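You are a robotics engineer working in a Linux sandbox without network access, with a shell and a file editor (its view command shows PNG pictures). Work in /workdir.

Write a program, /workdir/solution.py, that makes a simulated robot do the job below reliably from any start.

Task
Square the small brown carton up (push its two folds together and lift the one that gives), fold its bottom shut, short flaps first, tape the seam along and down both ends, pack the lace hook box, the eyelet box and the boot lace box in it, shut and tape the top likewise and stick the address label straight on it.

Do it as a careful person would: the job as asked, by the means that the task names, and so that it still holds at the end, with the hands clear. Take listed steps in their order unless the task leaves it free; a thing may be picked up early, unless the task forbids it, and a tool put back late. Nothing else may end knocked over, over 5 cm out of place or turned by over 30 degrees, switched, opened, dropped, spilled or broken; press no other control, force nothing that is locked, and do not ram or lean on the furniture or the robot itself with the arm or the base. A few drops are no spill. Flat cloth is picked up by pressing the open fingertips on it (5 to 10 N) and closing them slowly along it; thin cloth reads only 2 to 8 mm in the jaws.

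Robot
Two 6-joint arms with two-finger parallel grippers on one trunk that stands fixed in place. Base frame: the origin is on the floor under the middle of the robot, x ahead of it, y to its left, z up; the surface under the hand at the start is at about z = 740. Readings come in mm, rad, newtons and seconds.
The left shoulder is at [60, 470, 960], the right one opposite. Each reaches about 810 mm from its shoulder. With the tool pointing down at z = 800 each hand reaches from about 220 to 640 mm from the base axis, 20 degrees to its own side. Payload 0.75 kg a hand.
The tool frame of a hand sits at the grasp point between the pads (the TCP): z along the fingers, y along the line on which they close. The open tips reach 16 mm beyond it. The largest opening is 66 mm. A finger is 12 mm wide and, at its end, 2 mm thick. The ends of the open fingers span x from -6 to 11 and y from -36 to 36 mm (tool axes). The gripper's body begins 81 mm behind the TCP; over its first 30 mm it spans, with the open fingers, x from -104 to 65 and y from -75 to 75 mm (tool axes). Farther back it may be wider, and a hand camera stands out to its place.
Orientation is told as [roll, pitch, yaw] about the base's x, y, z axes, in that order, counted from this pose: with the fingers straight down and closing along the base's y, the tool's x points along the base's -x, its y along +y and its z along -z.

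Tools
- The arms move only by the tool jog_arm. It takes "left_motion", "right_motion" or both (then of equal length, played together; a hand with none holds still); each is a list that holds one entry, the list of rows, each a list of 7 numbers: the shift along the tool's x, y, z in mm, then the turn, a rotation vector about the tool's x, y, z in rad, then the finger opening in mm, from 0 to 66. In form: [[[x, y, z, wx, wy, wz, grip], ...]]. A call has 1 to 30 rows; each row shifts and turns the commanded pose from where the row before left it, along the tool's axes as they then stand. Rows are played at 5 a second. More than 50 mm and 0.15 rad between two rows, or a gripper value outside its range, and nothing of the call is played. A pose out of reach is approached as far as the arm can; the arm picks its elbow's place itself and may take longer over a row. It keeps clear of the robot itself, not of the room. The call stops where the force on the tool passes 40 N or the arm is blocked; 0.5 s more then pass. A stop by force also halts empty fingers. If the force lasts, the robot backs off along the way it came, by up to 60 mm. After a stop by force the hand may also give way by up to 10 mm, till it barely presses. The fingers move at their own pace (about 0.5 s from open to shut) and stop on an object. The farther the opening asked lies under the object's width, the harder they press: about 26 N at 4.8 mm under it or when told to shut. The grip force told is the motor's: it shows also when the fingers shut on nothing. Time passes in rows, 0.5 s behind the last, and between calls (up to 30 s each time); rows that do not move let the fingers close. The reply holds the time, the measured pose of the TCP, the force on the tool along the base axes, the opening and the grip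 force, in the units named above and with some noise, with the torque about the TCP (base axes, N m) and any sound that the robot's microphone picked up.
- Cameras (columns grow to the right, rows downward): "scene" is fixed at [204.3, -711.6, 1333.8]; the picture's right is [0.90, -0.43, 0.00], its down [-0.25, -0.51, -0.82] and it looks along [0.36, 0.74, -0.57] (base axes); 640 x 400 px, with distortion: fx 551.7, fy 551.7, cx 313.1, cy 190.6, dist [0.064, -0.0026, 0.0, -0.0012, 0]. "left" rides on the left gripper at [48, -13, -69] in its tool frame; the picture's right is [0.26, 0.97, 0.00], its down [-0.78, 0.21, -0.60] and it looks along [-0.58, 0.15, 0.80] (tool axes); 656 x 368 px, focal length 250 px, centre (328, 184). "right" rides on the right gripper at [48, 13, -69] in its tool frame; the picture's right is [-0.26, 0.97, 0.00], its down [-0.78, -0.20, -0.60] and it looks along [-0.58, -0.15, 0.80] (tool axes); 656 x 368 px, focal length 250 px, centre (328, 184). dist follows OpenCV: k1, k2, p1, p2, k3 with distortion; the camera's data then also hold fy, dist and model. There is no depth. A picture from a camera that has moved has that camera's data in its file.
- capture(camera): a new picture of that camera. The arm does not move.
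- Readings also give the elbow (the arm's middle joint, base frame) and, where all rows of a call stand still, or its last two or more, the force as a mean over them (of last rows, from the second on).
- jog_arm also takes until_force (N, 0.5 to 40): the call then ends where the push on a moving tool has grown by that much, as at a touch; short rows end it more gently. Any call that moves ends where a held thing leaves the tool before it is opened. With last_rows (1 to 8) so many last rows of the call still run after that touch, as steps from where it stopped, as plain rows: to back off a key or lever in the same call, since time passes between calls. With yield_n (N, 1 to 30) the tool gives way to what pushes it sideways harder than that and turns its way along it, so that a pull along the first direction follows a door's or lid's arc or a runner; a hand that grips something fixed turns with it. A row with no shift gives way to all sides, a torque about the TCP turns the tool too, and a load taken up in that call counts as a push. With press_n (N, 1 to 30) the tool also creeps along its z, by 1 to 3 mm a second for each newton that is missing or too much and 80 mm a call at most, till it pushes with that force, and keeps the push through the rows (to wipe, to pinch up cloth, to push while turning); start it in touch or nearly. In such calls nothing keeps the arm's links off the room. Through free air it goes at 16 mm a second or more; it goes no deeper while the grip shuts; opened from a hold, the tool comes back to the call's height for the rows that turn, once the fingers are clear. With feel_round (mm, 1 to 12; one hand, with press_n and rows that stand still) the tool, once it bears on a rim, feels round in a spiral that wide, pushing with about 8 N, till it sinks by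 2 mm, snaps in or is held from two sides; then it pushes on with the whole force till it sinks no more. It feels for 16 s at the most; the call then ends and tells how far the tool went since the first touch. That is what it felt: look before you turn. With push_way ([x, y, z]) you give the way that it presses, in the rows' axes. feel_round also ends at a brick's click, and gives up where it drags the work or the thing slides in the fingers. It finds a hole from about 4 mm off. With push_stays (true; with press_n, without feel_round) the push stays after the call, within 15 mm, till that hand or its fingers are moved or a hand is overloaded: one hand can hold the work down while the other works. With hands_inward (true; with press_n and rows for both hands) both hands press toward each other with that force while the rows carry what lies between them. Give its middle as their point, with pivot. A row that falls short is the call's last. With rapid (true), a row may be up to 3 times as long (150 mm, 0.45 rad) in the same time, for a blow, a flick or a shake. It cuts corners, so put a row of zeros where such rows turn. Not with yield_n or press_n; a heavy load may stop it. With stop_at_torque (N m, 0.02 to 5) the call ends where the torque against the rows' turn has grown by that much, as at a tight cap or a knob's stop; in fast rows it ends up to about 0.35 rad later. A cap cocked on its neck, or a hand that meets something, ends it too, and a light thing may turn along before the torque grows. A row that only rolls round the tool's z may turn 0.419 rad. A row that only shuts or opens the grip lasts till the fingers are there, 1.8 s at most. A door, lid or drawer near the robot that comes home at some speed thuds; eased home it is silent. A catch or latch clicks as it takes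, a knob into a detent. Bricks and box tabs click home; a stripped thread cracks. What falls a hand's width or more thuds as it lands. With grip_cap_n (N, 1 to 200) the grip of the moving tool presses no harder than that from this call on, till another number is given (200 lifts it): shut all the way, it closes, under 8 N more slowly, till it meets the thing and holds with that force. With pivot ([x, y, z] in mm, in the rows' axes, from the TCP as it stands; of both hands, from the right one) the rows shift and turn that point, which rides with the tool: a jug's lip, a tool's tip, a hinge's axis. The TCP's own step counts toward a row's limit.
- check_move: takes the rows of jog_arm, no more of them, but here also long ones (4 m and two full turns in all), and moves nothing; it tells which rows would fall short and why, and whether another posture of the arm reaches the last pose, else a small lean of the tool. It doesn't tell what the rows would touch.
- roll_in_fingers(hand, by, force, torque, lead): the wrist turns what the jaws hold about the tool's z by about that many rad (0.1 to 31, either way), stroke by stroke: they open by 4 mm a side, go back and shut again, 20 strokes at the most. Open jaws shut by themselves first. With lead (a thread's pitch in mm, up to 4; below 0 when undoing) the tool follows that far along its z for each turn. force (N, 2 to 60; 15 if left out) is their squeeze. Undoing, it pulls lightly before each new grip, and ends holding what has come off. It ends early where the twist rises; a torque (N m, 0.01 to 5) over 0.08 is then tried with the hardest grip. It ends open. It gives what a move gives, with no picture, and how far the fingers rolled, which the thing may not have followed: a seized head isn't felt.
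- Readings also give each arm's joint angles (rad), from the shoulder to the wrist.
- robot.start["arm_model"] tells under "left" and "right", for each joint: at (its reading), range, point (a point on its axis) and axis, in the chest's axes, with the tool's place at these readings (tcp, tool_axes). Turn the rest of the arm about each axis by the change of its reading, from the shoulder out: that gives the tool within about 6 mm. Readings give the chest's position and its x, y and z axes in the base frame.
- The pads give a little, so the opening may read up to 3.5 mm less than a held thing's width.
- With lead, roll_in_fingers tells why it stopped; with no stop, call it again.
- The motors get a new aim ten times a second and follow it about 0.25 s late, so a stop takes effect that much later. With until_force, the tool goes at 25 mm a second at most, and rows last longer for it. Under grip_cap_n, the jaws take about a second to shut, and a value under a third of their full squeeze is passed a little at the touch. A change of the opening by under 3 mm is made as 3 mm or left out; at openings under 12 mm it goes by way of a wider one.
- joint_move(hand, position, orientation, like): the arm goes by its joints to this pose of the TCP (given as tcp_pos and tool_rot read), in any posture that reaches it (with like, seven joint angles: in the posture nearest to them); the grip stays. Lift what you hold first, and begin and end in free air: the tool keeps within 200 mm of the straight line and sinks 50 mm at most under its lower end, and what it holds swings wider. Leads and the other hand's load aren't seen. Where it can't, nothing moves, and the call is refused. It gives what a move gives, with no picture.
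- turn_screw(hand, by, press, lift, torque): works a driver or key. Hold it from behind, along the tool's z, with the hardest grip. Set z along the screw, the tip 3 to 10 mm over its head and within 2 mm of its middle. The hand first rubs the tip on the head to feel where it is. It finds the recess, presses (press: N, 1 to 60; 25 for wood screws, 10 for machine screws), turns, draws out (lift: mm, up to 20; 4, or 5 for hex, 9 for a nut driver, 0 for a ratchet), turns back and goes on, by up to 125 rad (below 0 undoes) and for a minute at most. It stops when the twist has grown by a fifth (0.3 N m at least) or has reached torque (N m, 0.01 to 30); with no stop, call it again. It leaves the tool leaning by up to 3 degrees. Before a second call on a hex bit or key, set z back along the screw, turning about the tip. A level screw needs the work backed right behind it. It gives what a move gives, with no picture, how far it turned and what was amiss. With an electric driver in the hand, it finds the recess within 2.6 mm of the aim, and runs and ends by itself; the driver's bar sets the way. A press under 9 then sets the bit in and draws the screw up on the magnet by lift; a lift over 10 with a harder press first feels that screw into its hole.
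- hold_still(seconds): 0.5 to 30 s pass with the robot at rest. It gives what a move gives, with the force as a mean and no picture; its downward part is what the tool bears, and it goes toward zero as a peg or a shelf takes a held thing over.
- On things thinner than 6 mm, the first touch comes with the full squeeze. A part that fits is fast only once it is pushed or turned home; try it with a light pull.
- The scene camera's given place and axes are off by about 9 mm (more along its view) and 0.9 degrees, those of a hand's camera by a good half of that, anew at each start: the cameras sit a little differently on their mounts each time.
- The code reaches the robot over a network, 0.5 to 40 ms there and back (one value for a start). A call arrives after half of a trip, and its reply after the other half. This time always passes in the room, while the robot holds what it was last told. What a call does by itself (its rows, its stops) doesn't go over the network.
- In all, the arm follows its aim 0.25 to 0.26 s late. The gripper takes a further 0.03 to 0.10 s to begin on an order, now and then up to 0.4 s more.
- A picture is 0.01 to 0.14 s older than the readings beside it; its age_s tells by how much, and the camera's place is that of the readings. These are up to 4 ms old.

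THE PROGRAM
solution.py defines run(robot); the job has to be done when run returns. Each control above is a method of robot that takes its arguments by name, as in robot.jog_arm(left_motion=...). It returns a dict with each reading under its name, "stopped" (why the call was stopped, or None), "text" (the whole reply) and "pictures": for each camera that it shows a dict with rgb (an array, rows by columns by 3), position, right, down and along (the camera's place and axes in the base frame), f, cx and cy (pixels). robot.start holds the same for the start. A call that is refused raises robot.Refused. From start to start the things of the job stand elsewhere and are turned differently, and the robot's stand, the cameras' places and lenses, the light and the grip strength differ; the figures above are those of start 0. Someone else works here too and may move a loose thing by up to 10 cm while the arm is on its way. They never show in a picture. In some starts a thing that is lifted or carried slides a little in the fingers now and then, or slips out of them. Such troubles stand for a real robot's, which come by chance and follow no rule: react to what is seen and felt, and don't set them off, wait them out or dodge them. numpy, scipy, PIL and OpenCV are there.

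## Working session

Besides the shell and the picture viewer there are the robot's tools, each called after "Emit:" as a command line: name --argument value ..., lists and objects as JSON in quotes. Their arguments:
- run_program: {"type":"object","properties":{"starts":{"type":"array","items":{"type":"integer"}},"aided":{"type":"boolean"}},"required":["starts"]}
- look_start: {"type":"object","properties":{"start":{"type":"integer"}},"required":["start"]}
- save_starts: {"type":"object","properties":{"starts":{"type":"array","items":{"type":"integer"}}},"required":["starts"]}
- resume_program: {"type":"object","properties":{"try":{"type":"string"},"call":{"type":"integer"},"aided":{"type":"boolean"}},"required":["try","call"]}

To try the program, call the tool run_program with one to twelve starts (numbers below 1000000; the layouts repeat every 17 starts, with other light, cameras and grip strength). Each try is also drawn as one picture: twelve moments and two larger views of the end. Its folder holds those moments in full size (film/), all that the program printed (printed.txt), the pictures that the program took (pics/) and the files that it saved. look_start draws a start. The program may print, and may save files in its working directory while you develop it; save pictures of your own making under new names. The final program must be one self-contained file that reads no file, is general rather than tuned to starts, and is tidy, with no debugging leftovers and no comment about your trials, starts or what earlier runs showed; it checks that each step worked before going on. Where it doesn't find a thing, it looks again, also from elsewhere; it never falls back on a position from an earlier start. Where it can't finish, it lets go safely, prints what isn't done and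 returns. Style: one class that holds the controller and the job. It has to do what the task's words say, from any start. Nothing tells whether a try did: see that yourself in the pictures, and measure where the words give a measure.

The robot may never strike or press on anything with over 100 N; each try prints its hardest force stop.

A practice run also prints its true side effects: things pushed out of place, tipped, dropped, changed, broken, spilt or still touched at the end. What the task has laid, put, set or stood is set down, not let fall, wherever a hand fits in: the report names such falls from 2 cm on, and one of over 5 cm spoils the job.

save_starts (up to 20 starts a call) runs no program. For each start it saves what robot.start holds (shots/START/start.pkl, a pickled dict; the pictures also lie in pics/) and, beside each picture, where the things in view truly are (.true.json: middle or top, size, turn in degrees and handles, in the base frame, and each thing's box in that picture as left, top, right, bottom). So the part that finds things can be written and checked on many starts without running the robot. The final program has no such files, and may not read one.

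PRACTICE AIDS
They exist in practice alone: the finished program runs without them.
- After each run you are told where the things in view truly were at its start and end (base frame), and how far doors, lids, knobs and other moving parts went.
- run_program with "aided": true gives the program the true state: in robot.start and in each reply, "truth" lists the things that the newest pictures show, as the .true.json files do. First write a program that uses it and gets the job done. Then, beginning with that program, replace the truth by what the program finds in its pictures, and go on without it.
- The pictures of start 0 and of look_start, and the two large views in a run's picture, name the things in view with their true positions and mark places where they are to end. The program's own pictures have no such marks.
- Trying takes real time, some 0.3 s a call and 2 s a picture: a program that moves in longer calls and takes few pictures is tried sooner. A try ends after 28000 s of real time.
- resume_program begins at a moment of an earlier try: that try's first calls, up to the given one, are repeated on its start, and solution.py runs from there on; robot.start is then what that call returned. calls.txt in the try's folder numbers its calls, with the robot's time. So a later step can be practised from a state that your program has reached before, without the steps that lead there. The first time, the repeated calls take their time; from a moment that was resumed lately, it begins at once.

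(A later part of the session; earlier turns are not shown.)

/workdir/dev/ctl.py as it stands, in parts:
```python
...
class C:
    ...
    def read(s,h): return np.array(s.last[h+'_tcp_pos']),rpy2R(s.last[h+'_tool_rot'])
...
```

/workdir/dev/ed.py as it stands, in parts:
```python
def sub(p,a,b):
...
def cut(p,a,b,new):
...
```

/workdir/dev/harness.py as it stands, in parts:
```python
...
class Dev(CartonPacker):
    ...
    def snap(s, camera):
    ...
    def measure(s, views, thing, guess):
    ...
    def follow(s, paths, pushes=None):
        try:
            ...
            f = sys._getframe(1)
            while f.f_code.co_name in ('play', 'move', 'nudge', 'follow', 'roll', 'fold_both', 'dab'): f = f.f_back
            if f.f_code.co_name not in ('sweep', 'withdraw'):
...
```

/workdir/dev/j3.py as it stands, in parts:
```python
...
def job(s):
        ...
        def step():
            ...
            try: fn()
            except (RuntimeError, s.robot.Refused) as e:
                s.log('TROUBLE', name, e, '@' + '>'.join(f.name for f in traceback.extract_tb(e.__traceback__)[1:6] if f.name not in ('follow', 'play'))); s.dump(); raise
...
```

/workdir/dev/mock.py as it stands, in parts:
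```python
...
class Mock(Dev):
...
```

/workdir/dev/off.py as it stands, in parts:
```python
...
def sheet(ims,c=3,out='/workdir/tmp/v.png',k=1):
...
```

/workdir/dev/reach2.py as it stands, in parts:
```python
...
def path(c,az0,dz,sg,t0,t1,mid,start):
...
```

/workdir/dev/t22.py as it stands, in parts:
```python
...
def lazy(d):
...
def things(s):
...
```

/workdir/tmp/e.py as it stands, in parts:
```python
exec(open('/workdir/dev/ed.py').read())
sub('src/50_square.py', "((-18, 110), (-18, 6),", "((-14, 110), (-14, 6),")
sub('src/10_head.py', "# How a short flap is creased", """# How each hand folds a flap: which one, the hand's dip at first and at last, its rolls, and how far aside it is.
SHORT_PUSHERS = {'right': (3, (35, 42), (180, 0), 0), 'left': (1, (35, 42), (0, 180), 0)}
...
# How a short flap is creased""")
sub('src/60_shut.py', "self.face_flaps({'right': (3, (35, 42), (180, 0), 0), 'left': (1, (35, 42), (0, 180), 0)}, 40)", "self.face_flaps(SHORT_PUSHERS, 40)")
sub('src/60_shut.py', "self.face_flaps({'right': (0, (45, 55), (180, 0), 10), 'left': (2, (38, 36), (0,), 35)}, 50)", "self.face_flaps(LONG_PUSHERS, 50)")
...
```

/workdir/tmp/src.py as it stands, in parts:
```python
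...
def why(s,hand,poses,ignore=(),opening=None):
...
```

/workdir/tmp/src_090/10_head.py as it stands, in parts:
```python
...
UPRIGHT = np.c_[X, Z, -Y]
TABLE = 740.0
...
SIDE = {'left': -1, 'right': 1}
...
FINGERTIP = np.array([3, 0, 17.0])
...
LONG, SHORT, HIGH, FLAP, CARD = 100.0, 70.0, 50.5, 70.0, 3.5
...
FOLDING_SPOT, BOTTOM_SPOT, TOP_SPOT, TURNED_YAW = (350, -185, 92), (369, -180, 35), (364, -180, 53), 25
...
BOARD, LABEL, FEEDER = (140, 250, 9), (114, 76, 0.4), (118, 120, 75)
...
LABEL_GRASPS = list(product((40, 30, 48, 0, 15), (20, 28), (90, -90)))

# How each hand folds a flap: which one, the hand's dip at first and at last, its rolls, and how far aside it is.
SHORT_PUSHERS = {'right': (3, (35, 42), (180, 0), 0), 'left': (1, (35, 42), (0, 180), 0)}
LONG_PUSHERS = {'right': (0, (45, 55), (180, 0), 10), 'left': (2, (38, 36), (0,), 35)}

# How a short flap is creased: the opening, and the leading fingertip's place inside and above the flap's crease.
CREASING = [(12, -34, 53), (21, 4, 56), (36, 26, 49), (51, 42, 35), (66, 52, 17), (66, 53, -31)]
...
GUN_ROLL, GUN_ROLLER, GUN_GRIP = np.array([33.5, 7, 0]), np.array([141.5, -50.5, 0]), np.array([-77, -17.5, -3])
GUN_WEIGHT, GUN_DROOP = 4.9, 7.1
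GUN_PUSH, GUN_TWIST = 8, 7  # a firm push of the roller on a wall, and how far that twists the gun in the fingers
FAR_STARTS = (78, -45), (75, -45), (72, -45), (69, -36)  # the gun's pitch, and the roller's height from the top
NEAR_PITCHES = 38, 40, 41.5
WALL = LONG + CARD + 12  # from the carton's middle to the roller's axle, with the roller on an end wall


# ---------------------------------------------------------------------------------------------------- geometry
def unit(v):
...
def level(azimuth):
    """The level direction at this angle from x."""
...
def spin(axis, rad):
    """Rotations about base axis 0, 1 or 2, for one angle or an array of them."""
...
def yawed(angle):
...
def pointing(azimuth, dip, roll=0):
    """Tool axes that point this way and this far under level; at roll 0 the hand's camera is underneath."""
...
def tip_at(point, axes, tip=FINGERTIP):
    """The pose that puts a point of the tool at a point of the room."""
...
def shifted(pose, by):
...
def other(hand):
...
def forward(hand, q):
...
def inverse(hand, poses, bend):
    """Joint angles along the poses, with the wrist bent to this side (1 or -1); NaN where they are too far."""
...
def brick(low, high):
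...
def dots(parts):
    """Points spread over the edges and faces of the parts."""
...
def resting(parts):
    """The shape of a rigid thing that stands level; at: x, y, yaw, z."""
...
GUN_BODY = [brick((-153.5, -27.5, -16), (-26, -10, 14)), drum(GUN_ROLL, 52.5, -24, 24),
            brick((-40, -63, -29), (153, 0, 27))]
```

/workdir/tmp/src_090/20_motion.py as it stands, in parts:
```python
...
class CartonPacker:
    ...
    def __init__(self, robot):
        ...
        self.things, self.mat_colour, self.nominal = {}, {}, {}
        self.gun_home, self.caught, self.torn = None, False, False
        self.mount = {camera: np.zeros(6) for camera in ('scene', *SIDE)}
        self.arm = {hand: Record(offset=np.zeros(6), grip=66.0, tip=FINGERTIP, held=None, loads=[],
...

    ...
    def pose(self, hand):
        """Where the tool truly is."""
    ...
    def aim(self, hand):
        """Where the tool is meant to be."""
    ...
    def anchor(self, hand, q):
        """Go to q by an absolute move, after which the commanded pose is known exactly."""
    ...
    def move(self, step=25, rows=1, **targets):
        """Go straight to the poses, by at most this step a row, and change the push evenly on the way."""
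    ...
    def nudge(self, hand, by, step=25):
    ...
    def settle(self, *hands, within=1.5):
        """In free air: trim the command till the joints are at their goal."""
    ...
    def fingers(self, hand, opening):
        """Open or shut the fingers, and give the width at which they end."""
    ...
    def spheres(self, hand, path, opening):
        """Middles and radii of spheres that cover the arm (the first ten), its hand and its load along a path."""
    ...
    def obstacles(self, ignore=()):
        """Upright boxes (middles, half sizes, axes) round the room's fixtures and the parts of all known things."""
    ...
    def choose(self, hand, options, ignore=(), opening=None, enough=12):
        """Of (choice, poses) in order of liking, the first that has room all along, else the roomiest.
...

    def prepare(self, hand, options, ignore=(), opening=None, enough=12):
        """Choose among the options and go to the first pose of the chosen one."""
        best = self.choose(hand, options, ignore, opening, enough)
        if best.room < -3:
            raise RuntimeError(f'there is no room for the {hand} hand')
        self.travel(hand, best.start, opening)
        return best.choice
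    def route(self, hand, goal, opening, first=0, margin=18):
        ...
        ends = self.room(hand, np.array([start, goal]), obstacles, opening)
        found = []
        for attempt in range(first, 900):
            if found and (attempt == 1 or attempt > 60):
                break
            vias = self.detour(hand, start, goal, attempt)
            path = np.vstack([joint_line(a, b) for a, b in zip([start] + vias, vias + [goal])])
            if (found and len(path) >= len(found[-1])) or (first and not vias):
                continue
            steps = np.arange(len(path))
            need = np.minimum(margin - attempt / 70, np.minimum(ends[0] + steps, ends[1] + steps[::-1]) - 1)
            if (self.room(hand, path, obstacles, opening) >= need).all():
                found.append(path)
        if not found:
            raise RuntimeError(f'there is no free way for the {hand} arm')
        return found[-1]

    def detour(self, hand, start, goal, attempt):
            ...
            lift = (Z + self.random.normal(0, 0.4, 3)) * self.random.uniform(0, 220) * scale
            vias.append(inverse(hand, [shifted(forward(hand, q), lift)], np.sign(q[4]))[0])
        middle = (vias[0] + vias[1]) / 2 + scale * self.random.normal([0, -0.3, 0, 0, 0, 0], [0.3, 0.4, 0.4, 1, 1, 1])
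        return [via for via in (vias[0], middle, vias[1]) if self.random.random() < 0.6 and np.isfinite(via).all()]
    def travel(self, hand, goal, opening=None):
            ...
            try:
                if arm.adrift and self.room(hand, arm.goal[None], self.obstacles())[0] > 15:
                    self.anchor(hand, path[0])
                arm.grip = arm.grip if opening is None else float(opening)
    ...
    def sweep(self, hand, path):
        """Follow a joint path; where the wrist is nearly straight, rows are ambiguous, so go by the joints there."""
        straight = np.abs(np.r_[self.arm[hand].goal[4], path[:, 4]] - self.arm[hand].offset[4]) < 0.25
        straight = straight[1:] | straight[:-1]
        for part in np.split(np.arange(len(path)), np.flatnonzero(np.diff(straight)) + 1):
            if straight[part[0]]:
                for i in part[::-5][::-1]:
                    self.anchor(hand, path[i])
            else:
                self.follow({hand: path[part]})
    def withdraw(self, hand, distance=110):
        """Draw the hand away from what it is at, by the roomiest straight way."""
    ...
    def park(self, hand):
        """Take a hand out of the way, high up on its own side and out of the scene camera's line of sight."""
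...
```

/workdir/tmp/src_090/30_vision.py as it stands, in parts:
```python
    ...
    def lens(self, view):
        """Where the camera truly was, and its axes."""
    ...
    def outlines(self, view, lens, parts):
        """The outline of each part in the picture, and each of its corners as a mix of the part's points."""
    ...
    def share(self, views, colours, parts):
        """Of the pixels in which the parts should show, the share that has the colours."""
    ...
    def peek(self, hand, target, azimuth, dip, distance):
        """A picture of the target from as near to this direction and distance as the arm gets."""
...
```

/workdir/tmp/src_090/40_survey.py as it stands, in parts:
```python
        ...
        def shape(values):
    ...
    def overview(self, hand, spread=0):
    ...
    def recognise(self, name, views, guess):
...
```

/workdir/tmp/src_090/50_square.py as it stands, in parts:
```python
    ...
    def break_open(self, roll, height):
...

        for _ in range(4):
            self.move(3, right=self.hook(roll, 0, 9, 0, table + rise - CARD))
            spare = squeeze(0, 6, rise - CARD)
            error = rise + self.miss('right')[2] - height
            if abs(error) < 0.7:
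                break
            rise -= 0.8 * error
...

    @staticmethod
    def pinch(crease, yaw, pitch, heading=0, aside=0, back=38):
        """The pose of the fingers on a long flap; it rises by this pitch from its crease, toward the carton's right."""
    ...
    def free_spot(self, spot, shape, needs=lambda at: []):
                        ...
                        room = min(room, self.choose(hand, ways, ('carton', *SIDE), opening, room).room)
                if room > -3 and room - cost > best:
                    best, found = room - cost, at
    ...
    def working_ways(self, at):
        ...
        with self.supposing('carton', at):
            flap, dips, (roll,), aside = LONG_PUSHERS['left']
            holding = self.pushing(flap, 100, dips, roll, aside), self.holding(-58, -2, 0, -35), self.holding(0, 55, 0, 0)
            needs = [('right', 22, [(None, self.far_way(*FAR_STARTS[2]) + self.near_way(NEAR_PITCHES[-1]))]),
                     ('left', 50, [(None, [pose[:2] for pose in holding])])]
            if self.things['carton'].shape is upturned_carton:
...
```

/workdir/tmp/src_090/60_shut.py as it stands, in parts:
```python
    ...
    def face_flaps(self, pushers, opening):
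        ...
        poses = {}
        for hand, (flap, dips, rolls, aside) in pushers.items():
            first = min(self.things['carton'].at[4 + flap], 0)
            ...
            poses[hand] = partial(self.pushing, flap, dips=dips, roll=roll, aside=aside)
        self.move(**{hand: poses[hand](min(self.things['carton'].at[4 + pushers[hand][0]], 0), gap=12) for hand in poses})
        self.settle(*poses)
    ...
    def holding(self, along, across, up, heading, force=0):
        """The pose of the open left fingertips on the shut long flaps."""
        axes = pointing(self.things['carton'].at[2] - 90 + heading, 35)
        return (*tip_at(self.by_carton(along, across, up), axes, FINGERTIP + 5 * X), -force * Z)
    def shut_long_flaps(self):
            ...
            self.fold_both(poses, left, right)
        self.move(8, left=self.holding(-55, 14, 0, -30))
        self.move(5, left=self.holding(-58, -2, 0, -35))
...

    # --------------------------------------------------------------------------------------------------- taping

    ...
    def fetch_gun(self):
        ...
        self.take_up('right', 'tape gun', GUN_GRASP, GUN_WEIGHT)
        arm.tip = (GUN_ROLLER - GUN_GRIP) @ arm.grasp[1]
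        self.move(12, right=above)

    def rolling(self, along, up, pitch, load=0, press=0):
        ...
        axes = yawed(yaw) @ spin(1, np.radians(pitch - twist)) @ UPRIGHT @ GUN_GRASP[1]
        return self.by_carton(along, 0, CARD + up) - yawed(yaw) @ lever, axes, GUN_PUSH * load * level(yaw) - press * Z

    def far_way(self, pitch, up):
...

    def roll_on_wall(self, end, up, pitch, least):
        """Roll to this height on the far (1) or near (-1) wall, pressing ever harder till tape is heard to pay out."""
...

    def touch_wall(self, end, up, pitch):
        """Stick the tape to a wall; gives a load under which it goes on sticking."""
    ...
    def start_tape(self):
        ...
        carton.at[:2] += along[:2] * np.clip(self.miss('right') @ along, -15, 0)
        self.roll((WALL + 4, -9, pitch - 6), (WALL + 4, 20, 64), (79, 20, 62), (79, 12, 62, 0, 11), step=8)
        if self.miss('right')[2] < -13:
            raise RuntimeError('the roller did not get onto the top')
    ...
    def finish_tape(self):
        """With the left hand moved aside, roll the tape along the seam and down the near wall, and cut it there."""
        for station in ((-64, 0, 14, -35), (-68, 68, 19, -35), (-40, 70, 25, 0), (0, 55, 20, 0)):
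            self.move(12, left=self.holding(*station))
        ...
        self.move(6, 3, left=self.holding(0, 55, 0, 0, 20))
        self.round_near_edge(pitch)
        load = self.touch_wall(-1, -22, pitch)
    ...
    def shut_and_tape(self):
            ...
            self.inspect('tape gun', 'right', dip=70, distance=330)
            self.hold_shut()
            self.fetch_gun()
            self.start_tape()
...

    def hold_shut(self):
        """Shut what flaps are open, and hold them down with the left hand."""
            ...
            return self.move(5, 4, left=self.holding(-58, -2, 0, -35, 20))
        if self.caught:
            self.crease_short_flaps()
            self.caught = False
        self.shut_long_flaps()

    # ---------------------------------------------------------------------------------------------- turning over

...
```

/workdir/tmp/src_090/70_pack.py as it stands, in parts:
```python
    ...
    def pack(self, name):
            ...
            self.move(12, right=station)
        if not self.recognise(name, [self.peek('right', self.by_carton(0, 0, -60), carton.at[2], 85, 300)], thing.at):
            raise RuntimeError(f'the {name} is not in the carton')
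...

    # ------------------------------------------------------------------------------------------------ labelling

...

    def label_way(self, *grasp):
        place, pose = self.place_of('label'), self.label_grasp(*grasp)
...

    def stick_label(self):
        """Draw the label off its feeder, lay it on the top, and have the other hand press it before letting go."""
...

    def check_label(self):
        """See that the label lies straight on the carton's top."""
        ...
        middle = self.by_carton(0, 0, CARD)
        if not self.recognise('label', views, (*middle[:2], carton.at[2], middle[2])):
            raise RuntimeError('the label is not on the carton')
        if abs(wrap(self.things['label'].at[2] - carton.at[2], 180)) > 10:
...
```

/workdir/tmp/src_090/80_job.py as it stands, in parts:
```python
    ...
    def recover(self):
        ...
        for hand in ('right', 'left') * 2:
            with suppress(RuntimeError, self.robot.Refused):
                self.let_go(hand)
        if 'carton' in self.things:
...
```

```bash
cd /workdir; cat > tmp/ed1.py <<'EOF'
exec(open('/workdir/dev/ed.py').read())
H,M,S,Q,P,J='src/10_head.py','src/20_motion.py','src/60_shut.py','src/50_square.py','src/70_pack.py','src/80_job.py'
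# ---- constants
sub(H,'''# How each hand folds a flap: which one, the hand's dip at first and at last, its rolls, and how far aside it is.
SHORT_PUSHERS = {'right': (3, (35, 42), (180, 0), 0), 'left': (1, (35, 42), (0, 180), 0)}
LONG_PUSHERS = {'right': (0, (45, 55), (180, 0), 10), 'left': (2, (38, 36), (0,), 35)}
''','''# How each hand folds a flap: which one, how far aside, and choices for its dip (at first, at last) and its roll.
SHORT_PUSHERS = {'right': (3, 0, [(35, 42), (50, 55)], (180, 0)), 'left': (1, 0, [(35, 42)], (0, 180))}
LONG_PUSHERS = {'right': (0, 10, [(45, 55), (58, 66)], (180, 0)), 'left': (2, 28, [(38, 36)], (0,))}
''')
sub(H,'''NEAR_PITCHES = 38, 40, 41.5
''','''NEAR_PITCHES = 38, 40, 41.5
PRESSINGS = [(0.45, 0), (0.6, 0), (0.75, 0), (0.9, 0), (1.05, 0), (1.2, 0), (1.1, 13), (1.1, -13), (1.1, -30), (1.1, 30),
             (1.5, 0), (1.5, 13), (1.5, -13)]  # how firmly the roller is pressed on, and how far aside of its aim
''')
# ---- motion
sub(M,'''        self.gun_home, self.caught, self.torn = None, False, False
''','''        self.retries, self.gun_home, self.aside, self.caught, self.torn = 0, None, 0, False, False
        self.label_hold, self.label_laid = None, False
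''')
sub(M,'''        if best.room < -3:
            raise RuntimeError(f'there is no room for the {hand} hand')
''','''        if best.room < self.least_room():
            raise RuntimeError(f'there is no room for the {hand} hand')
''')
sub(M,'''    def prepare(self, hand, options''','''    def least_room(self):
        """The spheres and boxes are ample, so a step that has failed may cut into them more each time."""
        return -3 - 7 * self.retries

    def prepare(self, hand, options''')
sub(M,'''        found = []
        for attempt in range(first, 900):
            if found and (attempt == 1 or attempt > 60):
                break
''','''        found, least_cost = None, np.inf
        for attempt in range(first, 900):
            if found is not None and (attempt == 1 or attempt > 80):
                break
''')
sub(M,'''            if (found and len(path) >= len(found[-1])) or (first and not vias):
                continue
''','''            cost = len(path) + 2 * (np.abs(path[:, 4]) < 0.25).sum()
            if cost >= least_cost or (first and not vias):
                continue
''')
sub(M,'''                found.append(path)
        if not found:
            raise RuntimeError(f'there is no free way for the {hand} arm')
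        return found[-1]
''','''                found, least_cost = path, cost
        if found is None:
            raise RuntimeError(f'there is no free way for the {hand} arm')
        return found
''')
sub(M,'''            vias.append(inverse(hand, [shifted(forward(hand, q), lift)], np.sign(q[4]))[0])
''','''            via = inverse(hand, [shifted(forward(hand, q), lift)], np.sign(q[4]))[0]
            if abs(via[4]) < 0.3 or np.abs(via - q)[3:].max() > 0.7:
                via[3:] = q[3:]
            vias.append(via)
''')
sub(M,'''                if arm.adrift and self.room(hand, arm.goal[None], self.obstacles())[0] > 15:
''','''                if arm.adrift and abs(path[0, 4]) > 0.2 and self.room(hand, arm.goal[None], self.obstacles())[0] > 15:
''')
sub(M,'''        straight = np.abs(np.r_[self.arm[hand].goal[4], path[:, 4]] - self.arm[hand].offset[4]) < 0.25
        straight = straight[1:] | straight[:-1]
''','''        bends = np.abs(np.r_[self.arm[hand].goal[4], path[:, 4]] - self.arm[hand].offset[4])
        straight = np.minimum(bends[1:], bends[:-1]) < 0.25
''')
sub(M,'''                for i in part[::-5][::-1]:
                    self.anchor(hand, path[i])
''','''                for i in part[(bends[part + 1] > 0.12) | (part == part[-1])][::-4][::-1]:
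                    self.anchor(hand, path[i])
''')
sub(Q,'''                if room > -3 and room - cost > best:''','''                if room > self.least_room() and room - cost > best:''')
sub(Q,'''            flap, dips, (roll,), aside = LONG_PUSHERS['left']
            holding = self.pushing(flap, 100, dips, roll, aside), self.holding(-58, -2, 0, -35), self.holding(0, 55, 0, 0)
''','''            flap, aside, (dips,), (roll,) = LONG_PUSHERS['left']
            holding = self.pushing(flap, 100, dips, roll, aside), self.holding(*ON_SEAM), self.holding(*BY_SEAM)
''')
sub(Q,'''('left', 50, [(None, [pose[:2] for pose in holding])])]''','''('left', 66, [(None, [pose[:2] for pose in holding])])]''')
sub(H,'''# How a short flap is creased''','''# Where the left hand holds the shut flaps (see holding): astride the seam, and beside it.
ON_SEAM, BY_SEAM = (-20, -2, 0, -25), (0, 55, 0, 0)

# How a short flap is creased''')
# ---- flaps
cut(S,'''        for hand, (flap, dips, rolls, aside) in pushers.items():''','''        self.move(**{hand: poses[hand](min(''','''        for hand, (flap, aside, *choices) in pushers.items():
            first = min(self.things['carton'].at[4 + flap], 0)

            def way(dips, roll):
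                behind = self.pushing(flap, first, dips, roll, aside, 30)
                return [shifted(behind, 40 * Z), behind] + [self.pushing(flap, a, dips, roll, aside) for a in (0, 50, 100)]

            dips, roll = self.prepare(hand, ((choice, way(*choice)) for choice in product(*choices)), ['carton'], opening)
            poses[hand] = partial(self.pushing, flap, dips=dips, roll=roll, aside=aside)
''')
cut(S,'''        self.move(8, left=self.holding(-55, 14, 0, -30))''','''    # --------------------------------------------------------------------------------------------------- taping''','''        self.arm['left'].grip = 66.0
        self.move(8, left=self.holding(-22, 14, 0, -20))
        self.move(5, left=self.holding(*ON_SEAM))
        self.move(5, 4, left=self.holding(*ON_SEAM, 20))
        carton.at[4:8] = 90
        self.withdraw('right', 100)
        views = [self.peek('right', self.by_carton(0, 0, -40), carton.at[2] + 45, 45, 330), self.snap('scene')]
        seen = self.recognise('carton', views, carton.at)
        carton.at[6] = 90
        if not seen or self.flaps_open():
            raise RuntimeError('the long flaps are not held shut')

''')
cut(S,'''    def hold_shut(self):''','''    # ---------------------------------------------------------------------------------------------- turning over''','')
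sub(S,'''            self.hold_shut()
''','''            if self.caught:
                self.crease_short_flaps()
                self.caught = False
            self.shut_long_flaps()
''')
# ---- taping
sub(S,'''        arm.tip = (GUN_ROLLER - GUN_GRIP) @ arm.grasp[1]
''','''        arm.tip, self.aside = (GUN_ROLLER - GUN_GRIP) @ arm.grasp[1], 0
''')
sub(S,'''        return self.by_carton(along, 0, CARD + up) - yawed(yaw) @ lever, axes, GUN_PUSH * load * level(yaw) - press * Z
''','''        roller = self.by_carton(along, self.aside, CARD + up)
        return roller - yawed(yaw) @ lever, axes, GUN_PUSH * load * level(yaw) - press * Z
''')
cut(S,'''    def roll_on_wall(self''','''    def touch_wall(self''','''    def press_on(self, lifted, pressed, least, most):
        """Roll to the station pressed(load), ever more firmly, till tape is heard to pay out; gives that load, or 0.

        The gun may have shifted in the fingers, so the roller is also lifted and tried to either side of its aim.
        """
        rips, middle = self.heard.count('rip'), self.aside
        for load, aside in dict.fromkeys((min(max(load, least), most), aside) for load, aside in PRESSINGS):
            if self.aside != middle + aside:
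                self.roll(lifted)
                self.aside = middle + aside
                self.roll(lifted)
            self.roll(pressed(load))
            if self.heard.count('rip') > rips:
                self.aside += 6 * np.sign(aside)
                return load
        self.aside = middle
        return 0

    def roll_on_top(self, along, pitch):
        self.press_on((along, 20, pitch), lambda load: (along, 12, pitch, 0, 12 * load), 0.9, 1.1)

    def roll_on_wall(self, end, up, pitch, least):
        """Roll to this height on the far (1) or near (-1) wall; gives the load under which the tape stuck."""
        load = self.press_on((end * WALL, up, pitch), lambda load: (end * WALL, up, pitch, -end * load), least, 1.5)
        if not load:
            raise RuntimeError('the tape did not stick')
        return load

''')
sub(S,'''        self.roll((WALL + 4, -9, pitch - 6), (WALL + 4, 20, 64), (79, 20, 62), (79, 12, 62, 0, 11), step=8)
''','''        self.roll((WALL + 4, -9, pitch - 6), (WALL + 4, 20, 64), (79, 20, 62), step=8)
        self.roll_on_top(79, 62)
''')
cut(S,'''        for station in ((-64, 0, 14, -35)''','''        self.round_near_edge(pitch)''','''        for station in ((-20, 0, 14, -25), (-10, 62, 20, -10), (0, 55, 20, 0)):
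            self.move(12, left=self.holding(*station))
        self.move(6, left=self.holding(*BY_SEAM, 13))
        ways = ((pitch, self.near_way(pitch)) for pitch in NEAR_PITCHES)
        pitch = self.choose('right', ways, ['carton', 'left'], enough=6).choice or NEAR_PITCHES[-1]
        for along in (37, -5, -47, -88):
            self.roll_on_top(along, np.interp(along, (-88, -20, 79), (pitch + 3, 52, 62)))
        self.roll((-92, 16, pitch + 1))
        self.move(6, 3, left=self.holding(*BY_SEAM, 20))
''')
# ---- packing
cut(P,'''        if not self.recognise(name, [self.peek('right', self.by_carton(0, 0, -60)''','''    # ------------------------------------------------------------------------------------------------ labelling''','''        self.check_packed(name)

    def check_packed(self, name):
        """See the box in the carton, or else that it lies nowhere outside."""
        thing, carton = self.things[name], self.things['carton']
        views = [self.peek('right', self.by_carton(0, 0, -60), carton.at[2], 85, 300)]
        if self.share(views, thing.colours, thing.shape(self.measure(views, thing, thing.at)[0])) < 0.4:
            thing.at[3] = TABLE
            with suppress(RuntimeError):
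                self.find(name, self.overview('right'), 'right')
            if np.linalg.norm(thing.at[:2] - carton.at[:2]) > LONG:
                raise RuntimeError(f'the {name} is not in the carton')
        del self.things[name]

''')
cut(P,'''    @staticmethod
    def label_grasp''','''    def label_way''','''    def label_grasp(self, heading, dip, roll):
        """The tool's pose in the label's axes: aslant on the end that overhangs the feeder, jaws above each other."""
        inset = 13 + 3 * self.retries
        return tip_at(np.array([inset - LABEL[0] / 2, -22 * np.sign(heading), 0]), pointing(heading, dip, roll))

''')
cut(P,'''    def stick_label(self):''','''    def check_label(self):''','''    def fetch_label(self):
        """Draw the label off its feeder, with the hand and grasp that have most room there and on the carton."""
        plans = []
        for hand, end in (('left', 180), ('right', 0)):
            for grasp in LABEL_GRASPS:
                laying = [self.on_top(end, self.label_grasp(*grasp), *at) for at in ((16, 115), (0, 9))]
                room = min(self.choose(hand, [(None, self.label_way(*grasp))], ('label', *SIDE), 30).room,
                           self.choose(hand, [(None, laying)], ('carton', *SIDE), 10).room)
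                plans.append((min(room, 12), -len(plans), hand, end, grasp))
        _, _, hand, end, grasp = max(plans)
        self.things['label'].spread = 12, 12, 8, 6
        _, before, at, loose, clear = self.reach_for(hand, 'label', self.label_way, [grasp], 30)
        self.move(**{hand: before})
        self.settle(hand)
        self.move(8, **{hand: at})
        self.settle(hand)
        self.fingers(hand, 0)
        self.label_hold = hand, end, self.label_grasp(*grasp)
        self.move(5, **{hand: loose})
        self.move(8, **{hand: clear})
        with suppress(RuntimeError):
            for _ in range(3):
                self.nudge(hand, 30 * Z, 15)

    def lay_label(self, hand, end, held):
        """Lay the label on the top, and have the other hand press it before letting go."""
        hanging = (dots([brick((-50, -38, -80), (57, 38, 0))]) - held[0]) @ held[1]
        self.arm[hand].spheres = np.c_[hanging, np.full(len(hanging), 3)]
        self.prepare(hand, [(None, [self.on_top(end, held, 16, 115)])])
        self.arm[hand].spheres = np.zeros((0, 4))
        self.settle(hand)
        for along, up in ((16, 75), (16, 60), (8, 40), (2, 20), (0, 9)):
            self.move(5, **{hand: self.on_top(end, held, along, up)})
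        helper = other(hand)
        self.dab(helper, end, 12, 16, self.face_label(helper, end, [(12, 16)]))
        self.fingers(hand, 10)
        self.label_hold, self.label_laid = None, True
        self.nudge(hand, -42 * unit(self.aim(hand)[1][:, 2] * [1, 1, 0]), 3)
        self.nudge(helper, 15 * Z, 5)
        for side in SIDE:
            self.withdraw(side)
            self.park(side)

    def stick_label(self):
        """Stick the label on the carton's top and press it down all over, as far as that is still to do."""
        if not self.label_laid:
            if not self.label_hold:
                self.fetch_label()
            self.lay_label(*self.label_hold)
        spots = list(product((20, 0, -20), (-16, 6, 28)))
        stance = self.face_label('right', 0, spots)
        for along, across in spots:
            self.move(8, right=self.dabbing(0, along, across, 14, *stance))
            self.dab('right', 0, along, across, stance)
        self.nudge('right', 15 * Z, 5)
        self.withdraw('right')
        self.check_label()

''')
sub(P,'''        if not self.recognise('label', views, (*middle[:2], carton.at[2], middle[2])):
''','''        self.label_laid = self.recognise('label', views, (*middle[:2], carton.at[2], middle[2]))
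        if not self.label_laid:
''')
# ---- job
sub(J,'''        for _ in range(4):
            try:
                step()
                return True
            except (RuntimeError, self.robot.Refused) as trouble:
''','''        for self.retries in range(4):
            try:
                step()
                return True
            except Exception as trouble:
''')
sub(J,'''            with suppress(RuntimeError, self.robot.Refused):
                self.let_go(hand)''','''            with suppress(Exception):
                self.let_go(hand)''')
sub(J,'''            with suppress(RuntimeError, self.robot.Refused):
                self.inspect''','''            with suppress(Exception):
                self.inspect''')
EOF
python3 tmp/ed1.py; cat dev/ed.py; sed -i 's/except (RuntimeError, s.robot.Refused) as e:/except Exception as e:/; s/s.log(.TROUBLE., name, e, /s.log("TROUBLE", name, e if isinstance(e, RuntimeError) else repr(e) + traceback.format_exc()[-300:], /' dev/j3.py; sed -i "s/'follow', 'roll', 'fold_both'/'follow', 'roll', 'press_on', 'fold_both'/" dev/harness.py; dev/b.sh dev/j3.py; time dev/mall.sh
```

```text
def sub(p,a,b):
    p='/workdir/'+p; s=open(p).read(); assert a in s,(p,a); open(p,'w').write(s.replace(a,b))
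def cut(p,a,b,new):
    p='/workdir/'+p; s=open(p).read(); i=s.index(a); j=s.index(b,i) if b else len(s); open(p,'w').write(s[:i]+new+s[j:])
0 ok drag[-45. -27.] B[-20.  20.   0.] U[ 369. -140.   29.] T[0. 0. 0.] 976s cpu13
1 ok drag[-12.   3.] B[0. 0. 0.] U[ 379. -180.   29.] T[0. 0. 0.] 957s cpu9
2 ok drag[ -7. -18.] B[0. 0. 0.] U[ 369. -180.   25.] T[0. 0. 0.] 966s cpu10
3 ok drag[-25.  37.] B[0. 0. 0.] U[ 369. -180.   25.] T[0. 0. 0.] 1025s cpu10
4 ok drag[-11.   1.] B[0. 0. 0.] U[ 369. -230.   25.] T[0. 0. 0.] 1007s cpu17
5 ok drag[-0. -1.] B[0. 0. 0.] U[ 369. -210.   25.] T[0. 0. 0.] 915s cpu11
6 ok drag[-6. 27.] B[0. 0. 0.] U[ 369. -180.   25.] T[0. 0. 0.] 979s cpu11
7 ok drag[-10. -30.] B[0. 0. 0.] U[ 379. -180.   29.] T[0. 0. 0.] 1023s cpu13
8 ok drag[ 0. -1.] B[0. 0. 0.] U[ 369. -180.   25.] T[0. 0. 0.] 1000s cpu11
9 ok drag[-18.  20.] B[0. 0. 0.] U[ 369. -180.   25.] T[0. 0. 0.] 1016s cpu10
10 ok drag[ 20. -17.] B[0. 0. 0.] U[ 369. -210.   25.] T[0. 0. 0.] 948s cpu14
11 ok drag[-3.  9.] B[ 0. 10.  8.] U[ 389. -140.   25.] T[0. 0. 0.] 1010s cpu17
12 ok drag[-38. -11.] B[0. 0. 0.] U[ 369. -180.   25.] T[0. 0. 0.] 978s cpu10
13 ok drag[-10. -33.] B[0. 0. 0.] U[ 379. -180.   29.] T[0. 0. 0.] 955s cpu11
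14 ok drag[-0. -1.] B[0. 0. 0.] U[ 339. -200.   25.] T[0. 0. 0.] 942s cpu11
15 ok drag[-52.  53.] B[0. 0. 0.] U[ 369. -180.   25.] T[0. 0. 0.] 1029s cpu11
16 ok drag[-67.   6.] B[ 10. -20.   0.] U[ 379. -200.   25.] T[ 10. -30.  -4.] pick:l4(carton#11/s17@3/6) 975s cpu11
real	1m48.512s
user	3m17.168s
sys	0m1.752s
```

```bash
cd /workdir; cat > dev/t23.py <<'EOF'
exec(open('/workdir/dev/mock.py').read())
s=Mock(2); s.push_board(); s.square_up(); s.stand_up(); s.start_short_flaps(); s.crease_short_flaps(); s.shift_carton(BOTTOM_SPOT)
def gap(tag):
    a=s.arm['right']; th=a.held[1]; p,R=s.aim('right'); G=R@a.grasp[1].T; o=p-G@a.grasp[0]
    P,r=s.spheres('left',s.arm['left'].goal[None],s.arm['left'].grip); P=P[0]
    loc=(P-o)@G; out=[]
    for part in GUN_BODY:
        lo,hi=part.min(0),part.max(0)
        if len(part)>8: d=np.hypot(np.maximum(np.hypot(*(loc-GUN_ROLL)[:,:2].T)-52.5,0),np.maximum(np.abs(loc[:,2])-24,0))
        else: d=np.linalg.norm(np.maximum(np.maximum(lo-loc,loc-hi),0),axis=1)
        d=d-r; out.append(f'{d.min():.0f}(s{d.argmin()})')
    Q,q=s.spheres('right',a.goal[None],22); Q=Q[0][:33]; out.append('hand %.0f'%(np.linalg.norm(Q[:,None]-P,axis=2)-q[:33,None]-r).min())
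    return out
old=s.move
def mv(*a,**k):
    old(*a,**k)
    if s.arm['right'].held and s.arm['right'].held[0]=='tape gun':
        f=sys._getframe(1); print(f.f_code.co_name,f.f_locals.get('station',''),list(k),gap(''))
s.move=mv
s.shut_and_tape()
EOF
python3 dev/t23.py | cut -c1-200
```

```text
fetch_gun  ['right'] ['340(s15)', '382(s10)', '392(s10)', 'hand 277']
start_tape  ['right'] ['63(s24)', '27(s24)', '9(s24)', 'hand 59']
roll (115.5, -45, 78, -0.45) ['right'] ['56(s24)', '12(s24)', '-3(s24)', 'hand 50']
roll (115.5, -45, 78, -0.9) ['right'] ['55(s24)', '8(s24)', '-5(s24)', 'hand 50']
roll (115.5, -9, 72, -0.9) ['right'] ['45(s29)', '9(s24)', '-5(s24)', 'hand 43']
roll (119.5, -9, 72) ['right'] ['52(s29)', '22(s24)', '2(s24)', 'hand 47']
roll (119.5, 20, 64) ['right'] ['38(s29)', '30(s24)', '1(s29)', 'hand 42']
roll (79, 20, 62) ['right'] ['8(s29)', '-2(s29)', '-14(s29)', 'hand 32']
roll (79, 12, 62, 0, 10.8) ['right'] ['3(s29)', '-3(s29)', '-25(s14)', 'hand 26']
finish_tape (-20, 0, 14, -25) ['left'] ['1(s29)', '2(s24)', '-23(s14)', 'hand 16']
finish_tape (-10, 62, 20, -10) ['left'] ['69(s29)', '56(s13)', '28(s10)', 'hand 72']
finish_tape (0, 55, 20, 0) ['left'] ['64(s29)', '56(s13)', '23(s10)', 'hand 67']
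finish_tape (0, 55, 20, 0) ['left'] ['66(s29)', '58(s29)', '27(s10)', 'hand 75']
roll (37, 12, np.float64(57.75757575757576), 0, 10.8) ['right'] ['66(s30)', '56(s29)', '21(s10)', 'hand 81']
roll (-5, 12, np.float64(53.515151515151516), 0, 10.8) ['right'] ['86(s30)', '56(s29)', '21(s15)', 'hand 104']
roll (-47, 12, np.float64(48.4264705882353), 0, 10.8) ['right'] ['126(s30)', '61(s30)', '22(s15)', 'hand 143']
roll (-88, 12, np.float64(43.0), 0, 10.8) ['right'] ['173(s30)', '82(s18)', '38(s15)', 'hand 191']
roll (-92, 16, 41) ['right'] ['177(s30)', '86(s30)', '40(s16)', 'hand 200']
finish_tape (0, 55, 20, 0) ['left'] ['177(s30)', '86(s30)', '40(s16)', 'hand 200']
roll (-123.5, 14, 40) ['right'] ['203(s20)', '107(s19)', '56(s17)', 'hand 231']
roll (-123.5, -6, 40) ['right'] ['196(s20)', '100(s19)', '51(s16)', 'hand 226']
roll (-121.5, -20, 40) ['right'] ['190(s20)', '93(s18)', '47(s15)', 'hand 219']
roll (-115.5, -22, 40, 0.45) ['right'] ['185(s20)', '88(s18)', '39(s16)', 'hand 214']
roll (-115.5, -22, 40, 0.9) ['right'] ['184(s20)', '89(s18)', '39(s16)', 'hand 215']
roll (-115.5, -52, 40, 0.9) ['right'] ['178(s20)', '79(s18)', '31(s15)', 'hand 205']
roll (-115.5, -52, 50, 0.9) ['right'] ['161(s20)', '66(s17)', '29(s15)', 'hand 187']
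roll (-127.5, -45, 48) ['right'] ['176(s20)', '80(s18)', '53(s15)', 'hand 201']
roll (-127.5, 45, 48) ['right'] ['197(s30)', '100(s30)', '66(s18)', 'hand 222']
finish_tape (0, 55, 20, 0) ['left'] ['195(s30)', '100(s30)', '61(s18)', 'hand 219']
set_down  ['right'] ['442(s15)', '486(s15)', '488(s15)', 'hand 312']
set_down  ['right'] ['446(s15)', '489(s15)', '491(s15)', 'hand 312']
set_down  ['right'] ['449(s15)', '491(s15)', '493(s15)', 'hand 312']
set_down  ['right'] ['451(s15)', '493(s15)', '495(s15)', 'hand 311']
set_down  ['right'] ['453(s15)', '495(s15)', '497(s15)', 'hand 311']
set_down  ['right'] ['455(s15)', '497(s15)', '499(s15)', 'hand 310']
set_down  ['right'] ['457(s15)', '499(s15)', '501(s15)', 'hand 309']
```

```bash
cd /workdir; cat > dev/t24.py <<'EOF'
exec(open('/workdir/dev/mock.py').read())
s=Mock(2); s.stands(upturned_carton,np.r_[BOTTOM_SPOT,90,90,90,90,90],TABLE+FLAP+2*HIGH)
# hand as boxes (tool axes)
def handpts(W):
    B=[brick((-18,-75,-98),(18,75,-73)),brick((43,-21,-94),(66,-5,-71)),brick((-120,-25,-142),(-70,25,-100)),brick((-42,-35,-175),(20,35,-100))]
    for sg in (1,-1): B.append(np.array([[x,sg*(W/2+y),z] for z,xs,ys in ((17,(-2,8),(0,2)),(-46,(-27,25),(0,26))) for x in xs for y in ys],float))
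    t=np.linspace(0,1,9)
    return [np.vstack([(b[:,None]*k+b*(1-k)).reshape(-1,3) for k in t]) for b in B]
names='rail cam d405 body f+ f-'.split()
def gap(hold,dip,W,st):
    along,across,up,heading=hold
    axes=pointing(s.things['carton'].at[2]-90+heading,dip); p,_=tip_at(s.by_carton(along,across,up),axes,FINGERTIP+5*X)
    rp,R,_=s.rolling(*st); G=R@pointing(0,35-GUN_DROOP).T
    if len(st)>3: G=yawed(35)@spin(1,np.radians(st[2]))@UPRIGHT
    o=rp-G@GUN_GRIP; out=[]
    for part in GUN_BODY:
        best=(1e9,'')
        for n,P in zip(names,handpts(W)):
            loc=(p+P@axes.T-o)@G; lo,hi=part.min(0),part.max(0)
            if len(part)>8: e=np.c_[np.hypot(*(loc-GUN_ROLL)[:,:2].T)-52.5,np.abs(loc[:,2])-24]
            else: e=np.maximum(lo-loc,loc-hi)
            d=np.linalg.norm(np.maximum(e,0),axis=1)+np.minimum(e.max(1),0); best=min(best,(d.min(),n))
        out.append('%3.0f %-4s'%best)
    return ' '.join(out)
for hold,dip,W in [((-58,-2,0,-35),35,50),((-20,-2,0,-25),35,66),((-20,-2,0,-25),28,66),((-30,-2,0,-25),28,66),((-30,-2,0,-25),35,66),((-35,-2,0,-25),30,66),((-20,-2,0,-20),28,66),((-30,-2,0,-35),28,50)]:
    print(hold,dip,W,'|',' | '.join(gap(hold,dip,W,st) for st in ((WALL,-45,78,-1),(WALL,-9,72,-1),(79,12,62,0,11),(85,12,64,0,11))))
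EOF
python3 dev/t24.py
```

```text
(-58, -2, 0, -35) 35 50 |  67 rail  40 rail  22 rail |  77 d405  39 rail  21 rail |  19 d405   6 rail -13 rail |  28 d405  12 rail  -9 rail
(-20, -2, 0, -25) 35 66 |  51 rail  20 rail  -0 rail |  51 d405  16 rail  -1 rail |   3 d405   6 d405 -17 d405 |  11 d405   8 rail -14 d405
(-20, -2, 0, -25) 28 66 |  62 rail  20 rail   2 rail |  56 d405  23 rail   1 rail |  12 d405  10 d405  -8 f+   |  18 d405  17 d405  -2 d405
(-30, -2, 0, -25) 28 66 |  65 rail  29 rail  11 rail |  64 d405  29 rail  10 rail |  16 d405  17 d405  -2 d405 |  25 d405  21 rail  -2 d405
(-30, -2, 0, -25) 35 66 |  56 rail  29 rail   8 rail |  59 d405  23 rail   6 rail |   9 d405   8 rail -15 d405 |  18 d405  10 rail  -9 rail
(-35, -2, 0, -25) 30 66 |  65 rail  33 rail  14 rail |  66 d405  31 rail  13 rail |  17 d405  17 rail  -8 d405 |  27 d405  19 rail  -7 d405
(-20, -2, 0, -20) 28 66 |  68 rail  27 rail   9 rail |  61 d405  30 rail   9 rail |  16 d405  15 d405  -7 f+   |  21 d405  22 d405   0 f+  
(-30, -2, 0, -35) 28 50 |  56 rail  14 rail  -3 rail |  51 d405  14 rail  -3 rail |   8 d405   7 d405 -19 rail |  16 d405  10 rail -19 rail
```

```bash
cd /workdir; python3 - <<'EOF'
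exec(open('/workdir/dev/ed.py').read())
sub('src/10_head.py','ON_SEAM, BY_SEAM = (-20, -2, 0, -25)','ON_SEAM, BY_SEAM = (-28, -2, 0, -25)')
sub('src/60_shut.py',"- 90 + heading, 35)","- 90 + heading, 29)")
sub('src/60_shut.py',"self.holding(-22, 14, 0, -20)","self.holding(-28, 14, 0, -20)")
sub('src/60_shut.py',"((-20, 0, 14, -25), (-10, 62, 20, -10), (0, 55, 20, 0))","((-32, 2, 14, -25), (-25, 65, 20, -15), (0, 55, 20, 0))")
EOF
dev/b.sh dev/j3.py; W=200 dev/mall.sh; cat tmp/stop
```

```text
0 ok drag[-45. -27.] B[10.  0.  8.] turn_over:r1(tape gun#12/s30@3/40) U[ 389. -180.   25.] T[0. 0. 4.] 975s cpu61
1 ok drag[-12.   3.] B[  0. -20.   8.] U[ 399. -200.   25.] T[0. 0. 4.] 960s cpu13
2 ok drag[ -7. -18.] B[ 10. -30.   4.] U[ 399. -210.   25.] T[0. 0. 4.] 966s cpu12
3 ok drag[-25.  37.] B[ 10. -30.   4.] U[ 399. -210.   25.] T[0. 0. 4.] 1024s cpu13
4 ok drag[-11.   1.] B[ 10. -30.   4.] U[ 379. -230.   25.] T[0. 0. 4.] 1009s cpu20
5 ok drag[-0. -1.] B[ 10. -30.   4.] U[ 399. -210.   25.] T[0. 0. 4.] 914s cpu12
6 ok drag[-6. 27.] B[ 10. -30.   4.] U[ 399. -210.   25.] T[0. 0. 4.] 978s cpu15
7 ok drag[-10. -30.] B[  0. -20.   8.] U[ 399. -200.   25.] T[0. 0. 4.] 1018s cpu15
8 ok drag[ 0. -1.] B[ 10. -30.   4.] U[ 399. -210.   25.] T[0. 0. 4.] 1004s cpu12
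9 ok drag[-18.  20.] B[ 10. -30.   4.] U[ 399. -210.   25.] T[0. 0. 4.] 1014s cpu13
10 ok drag[ 20. -17.] B[ 10. -30.   4.] U[ 399. -210.   25.] T[0. 0. 4.] 940s cpu14
11 ok drag[-3.  9.] B[10.  0.  8.] turn_over:r2(leaflet#3/s9@0/40) U[ 389. -150.   25.] T[0. 0. 4.] 1005s cpu63
12 ok drag[-38. -11.] B[ 10. -30.   4.] U[ 399. -210.   25.] T[0. 0. 4.] 967s cpu11
13 ok drag[-10. -33.] B[  0. -20.   8.] U[ 399. -190.   25.] T[0. 0. 4.] 960s cpu14
14 ok drag[-0. -1.] B[ 10. -30.   4.] U[ 409. -220.   25.] T[0. 0. 4.] 950s cpu15
15 ok drag[-52.  53.] B[ 10. -30.   4.] U[ 399. -210.   25.] T[0. 0. 4.] 1030s cpu12
16 ok drag[-67.   6.] B[ 10. -30.   4.] U[ 389. -210.   29.] T[ 10. -30.  -4.] pick:l4(carton#11/s17@3/6) 976s cpu12
none
```

```bash
cd /workdir; cat > dev/t25.py <<'EOF'
exec(open('/workdir/dev/mock.py').read())
s=Mock(2)
for shape,spot,rim in ((upturned_carton,BOTTOM_SPOT,TABLE+FLAP+2*HIGH),(upright_carton,TOP_SPOT,TABLE+CARD+2*HIGH-1)):
  s.stands(shape,np.r_[spot,90,90,90,90,90],rim)
  for hold in (ON_SEAM,(-28,14,0,-20),(-25,65,20,-15),BY_SEAM):
    out=[]
    for dip in (29,32,35):
        along,across,up,heading=hold
        axes=pointing(s.things['carton'].at[2]-90+heading,dip); pose=tip_at(s.by_carton(along,across,up),axes,FINGERTIP+5*X)
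        b=s.choose('left',[(None,[pose])],('carton',*SIDE),66); out.append(f"{b.room:.0f} {why(s,'left',[pose],('carton',*SIDE),66)} q{np.degrees(b.start[3:]).round()}")
    print(hold,' | '.join(out))
EOF
python3 dev/t25.py
```

```text
(-28, -2, 0, -25) 43 straight@0/1 q[ 53.  19. -60.] | 55 straight@0/1 q[ 41.  23. -48.] | 70 straight@0/1 q[ 32.  27. -40.]
(-28, 14, 0, -20) 17 straight@0/1 q[ 53.  12. -58.] | 29 straight@0/1 q[ 36.  16. -41.] | 45 straight@0/1 q[ 26.  20. -31.]
(-25, 65, 20, -15) -14 straight@0/1 q[ 66.   3. -67.] | -0 straight@0/1 q[ 23.   7. -24.] | 17 straight@0/1 q[ 13.  12. -14.]
(0, 55, 0, 0) 19 straight@0/1 q[ 92. -13. -85.] | 21 straight@0/1 q[-65.  13.  72.] | 30 straight@0/1 q[-47.  16.  54.]
(-28, -2, 0, -25) -3 straight@0/1 q[-61.   6.  64.] | 10 straight@0/1 q[-32.  10.  35.] | 27 straight@0/1 q[-20.  15.  23.]
(-28, 14, 0, -20) 18 straight@0/1 q[-83.  12.  90.] | 22 straight@0/1 q[-61.  13.  67.] | 33 straight@0/1 q[-43.  16.  50.]
(-25, 65, 20, -15) 47 straight@0/1 q[ 85. -21. -73.] | 45 straight@0/1 q[-81.  20.  93.] | 47 straight@0/1 q[-66.  21.  79.]
(0, 55, 0, 0) 51 base#1/s26@0/1 q[ 96. -35. -74.] | 52 base#1/s26@0/1 q[-77.  34.  98.] | 54 base#1/s26@0/1 q[-68.  34.  90.]
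```

```bash
cd /workdir; cat dev/t22.py | head -20; cat dev/off.py | head -30; grep -n "measure tape gun" runs/090_start104/log.txt | head -5 | cut -c1-200
```

```text
exec(open('/workdir/dev/off.py').read())
import re
def view(s,d,S,F,i):
    x=S[i]; rgb=cv2.imread(F[i])[...,::-1].copy(); s.reply=x['reply']; v=replay(s,{'pictures':{x['cam']:{**x['pic'],'rgb':rgb}}}); v.rgb=rgb; return v
def lazy(d):
    S=pickle.load(open(d+'/shots.pkl','rb')); F=sorted(glob.glob(d+'/pics/*.png'),key=lambda f:int(f.split('/')[-1].split('_')[0]))[-len(S):]
    s=CartonPacker(Replay(S[0]['reply'])); s.nominal=S[-1]['nominal']; s.mount=S[-1]['mount']
    for h in SIDE: s.arm[h].offset=S[-1]['off'][h]
    for i in range(3,32,2): view(s,d,S,F,i)
    return s,S,lambda i:view(s,d,S,F,i)
def things(s):
    for name,(colour,size) in GOODS.items(): s.add(name,resting([block(size)]),(400,0,0,TABLE+BOARD[2]),(colour,'white'))
    s.add('label',resting([block(LABEL)]),(400,0,0,815),('white',)); s.add('tape gun',resting(GUN_BODY[:2]),(400,0,0,769),('red','amber'),('cloth',))
if __name__=='__main__':
  for d in sorted(glob.glob('/workdir/runs/090_start*')):
    s,S,V=lazy(d); things(s); out=[]
    for l in open(d+'/log.txt'):
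        m=re.search(r'measure (label|tape gun|\w+ \w*\s?box) \[(\d+)\] from \[([^]]*)\] to \[([^]]*)\].*TRUE \[([^]]*)\]',l)
        if not m: continue
        at=np.array(m[4].split(),float); tr=np.array(m[5].split(','),float)
import pickle,glob,time,sys,numpy as np,cv2
np.set_printoptions(precision=1,suppress=True,linewidth=220)
src=''.join(open(f).read() for f in sorted(glob.glob('/workdir/src/[1-8]*.py')))
exec(compile(src,'SRC','exec'),globals())
class Replay:
    class Refused(Exception): pass
    def __init__(s,start): s.start=start
    def capture(s,camera): return s.next
def replay(s,reply):
    s.robot.next=reply; return s.snap(next(iter(reply['pictures'])))
def overlay(s,view,rgb,parts,colours=None,reach=3):
    im=rgb.copy(); o=s.outlines(view,s.lens(view),parts); m=s.silhouette(view,o)
    if colours: 
        e=s.evidence(view,colours); im=(im*0.7+np.stack([np.clip(e,0,1),0*e,np.clip(-e,0,1)],2)*60).astype(np.uint8)
    im[(m-cv2.erode(m,np.ones((3,3),np.uint8)))>0]=(255,255,0); return im
def sheet(ims,c=3,out='/workdir/tmp/v.png',k=1):
    h=max(i.shape[0] for i in ims); w=max(i.shape[1] for i in ims); W=np.zeros((h*((len(ims)+c-1)//c),w*c,3),np.uint8)
    for j,i in enumerate(ims): W[j//c*h:j//c*h+i.shape[0],j%c*w:j%c*w+i.shape[1]]=i
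    cv2.imwrite(out,cv2.resize(W[...,::-1],None,fx=k,fy=k,interpolation=cv2.INTER_AREA))
def load_run(d):
    """views of a dev run, with the calibration that held at its end"""
    S=pickle.load(open(d+'/shots.pkl','rb')); F=sorted(glob.glob(d+'/pics/*.png'),key=lambda f:int(f.split('/')[-1].split('_')[0]))[-len(S):]
    s=CartonPacker(Replay(S[0]['reply'])); s.nominal=S[-1]['nominal']; s.mount=S[-1]['mount']; V=[]
    for h in SIDE: s.arm[h].offset=S[-1]['off'][h]
    for x,f in zip(S,F):
        assert x['cam'] in f.split('/')[-1],(x['cam'],f)
        rgb=cv2.imread(f)[...,::-1].copy(); s.reply=x['reply']; v=replay(s,{'pictures':{x['cam']:{**x['pic'],'rgb':rgb}}}); v.rgb=rgb; v.T=x['T']; v.shot=x; V.append(v)
    return s,V
def classes(v):
    pal={'mat':(60,140,90),'card':(190,140,80),'white':(230,230,230),'red':(255,0,0),'amber':(255,150,0),'yellow':(255,255,0),'green':(0,255,0),'blue':(0,0,255),'cloth':(255,0,255)}
13:[103 215s]   measure tape gun [29, 30, 26] from [ 495. -590.  -20.  769.] to [ 499.4 -592.4  -22.4  769. ] sup 0.81 sh 0.98 TRUE [502.0, -583.0, 769.0] -22.0 tilt 0
134:[266 600s]   measure tape gun [55, 56] from [ 499.4 -592.4  -22.4  769. ] to [ 498.5 -593.7  -20.5  769. ] sup 0.70 sh 0.96 TRUE [502.0, -583.0, 769.0] -22.0 tilt 0
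150:[287 640s]   measure tape gun [59] from [ 498.5 -593.7  -20.5  769. ] to [ 494.4 -593.7  -22.8  769. ] sup 0.63 sh 0.95 TRUE [502.0, -583.0, 769.0] -22.0 tilt 0
425:[616 1219s]   measure tape gun [91, 92] from [ 494.4 -593.7  -22.8  769. ] to [ 504.  -601.8  -28.1  769. ] sup 0.67 sh 0.97 TRUE [509.0, -591.0, 769.0] -27.0 tilt 0
442:[638 1264s]   measure tape gun [95] from [ 504.  -601.8  -28.1  769. ] to [ 502.3 -600.7  -27.1  769. ] sup 0.77 sh 0.94 TRUE [509.0, -591.0, 769.0] -27.0 tilt 0
```

```bash
cd /workdir; cat > tmp/g.py <<'EOF'
__name__='x'
exec(open('/workdir/dev/t22.py').read())
s,S,V=lazy('/workdir/runs/090_start104')
ims=[]
for i,at in ((55,(498.5,-593.7,-20.5,769)),(91,(504,-601.8,-28.1,769))):
    v=V(i); im=v.rgb.copy(); parts=resting(GUN_BODY)(np.array(at))
    for px,_ in s.outlines(v,s.lens(v),parts[2:]): cv2.polylines(im,[px.astype(np.int32)],True,(255,255,0),1)
    ims.append(im[60:320,180:480])
sheet(ims,2,k=2)
EOF
python3 tmp/g.py
```

```text
(no output)
```

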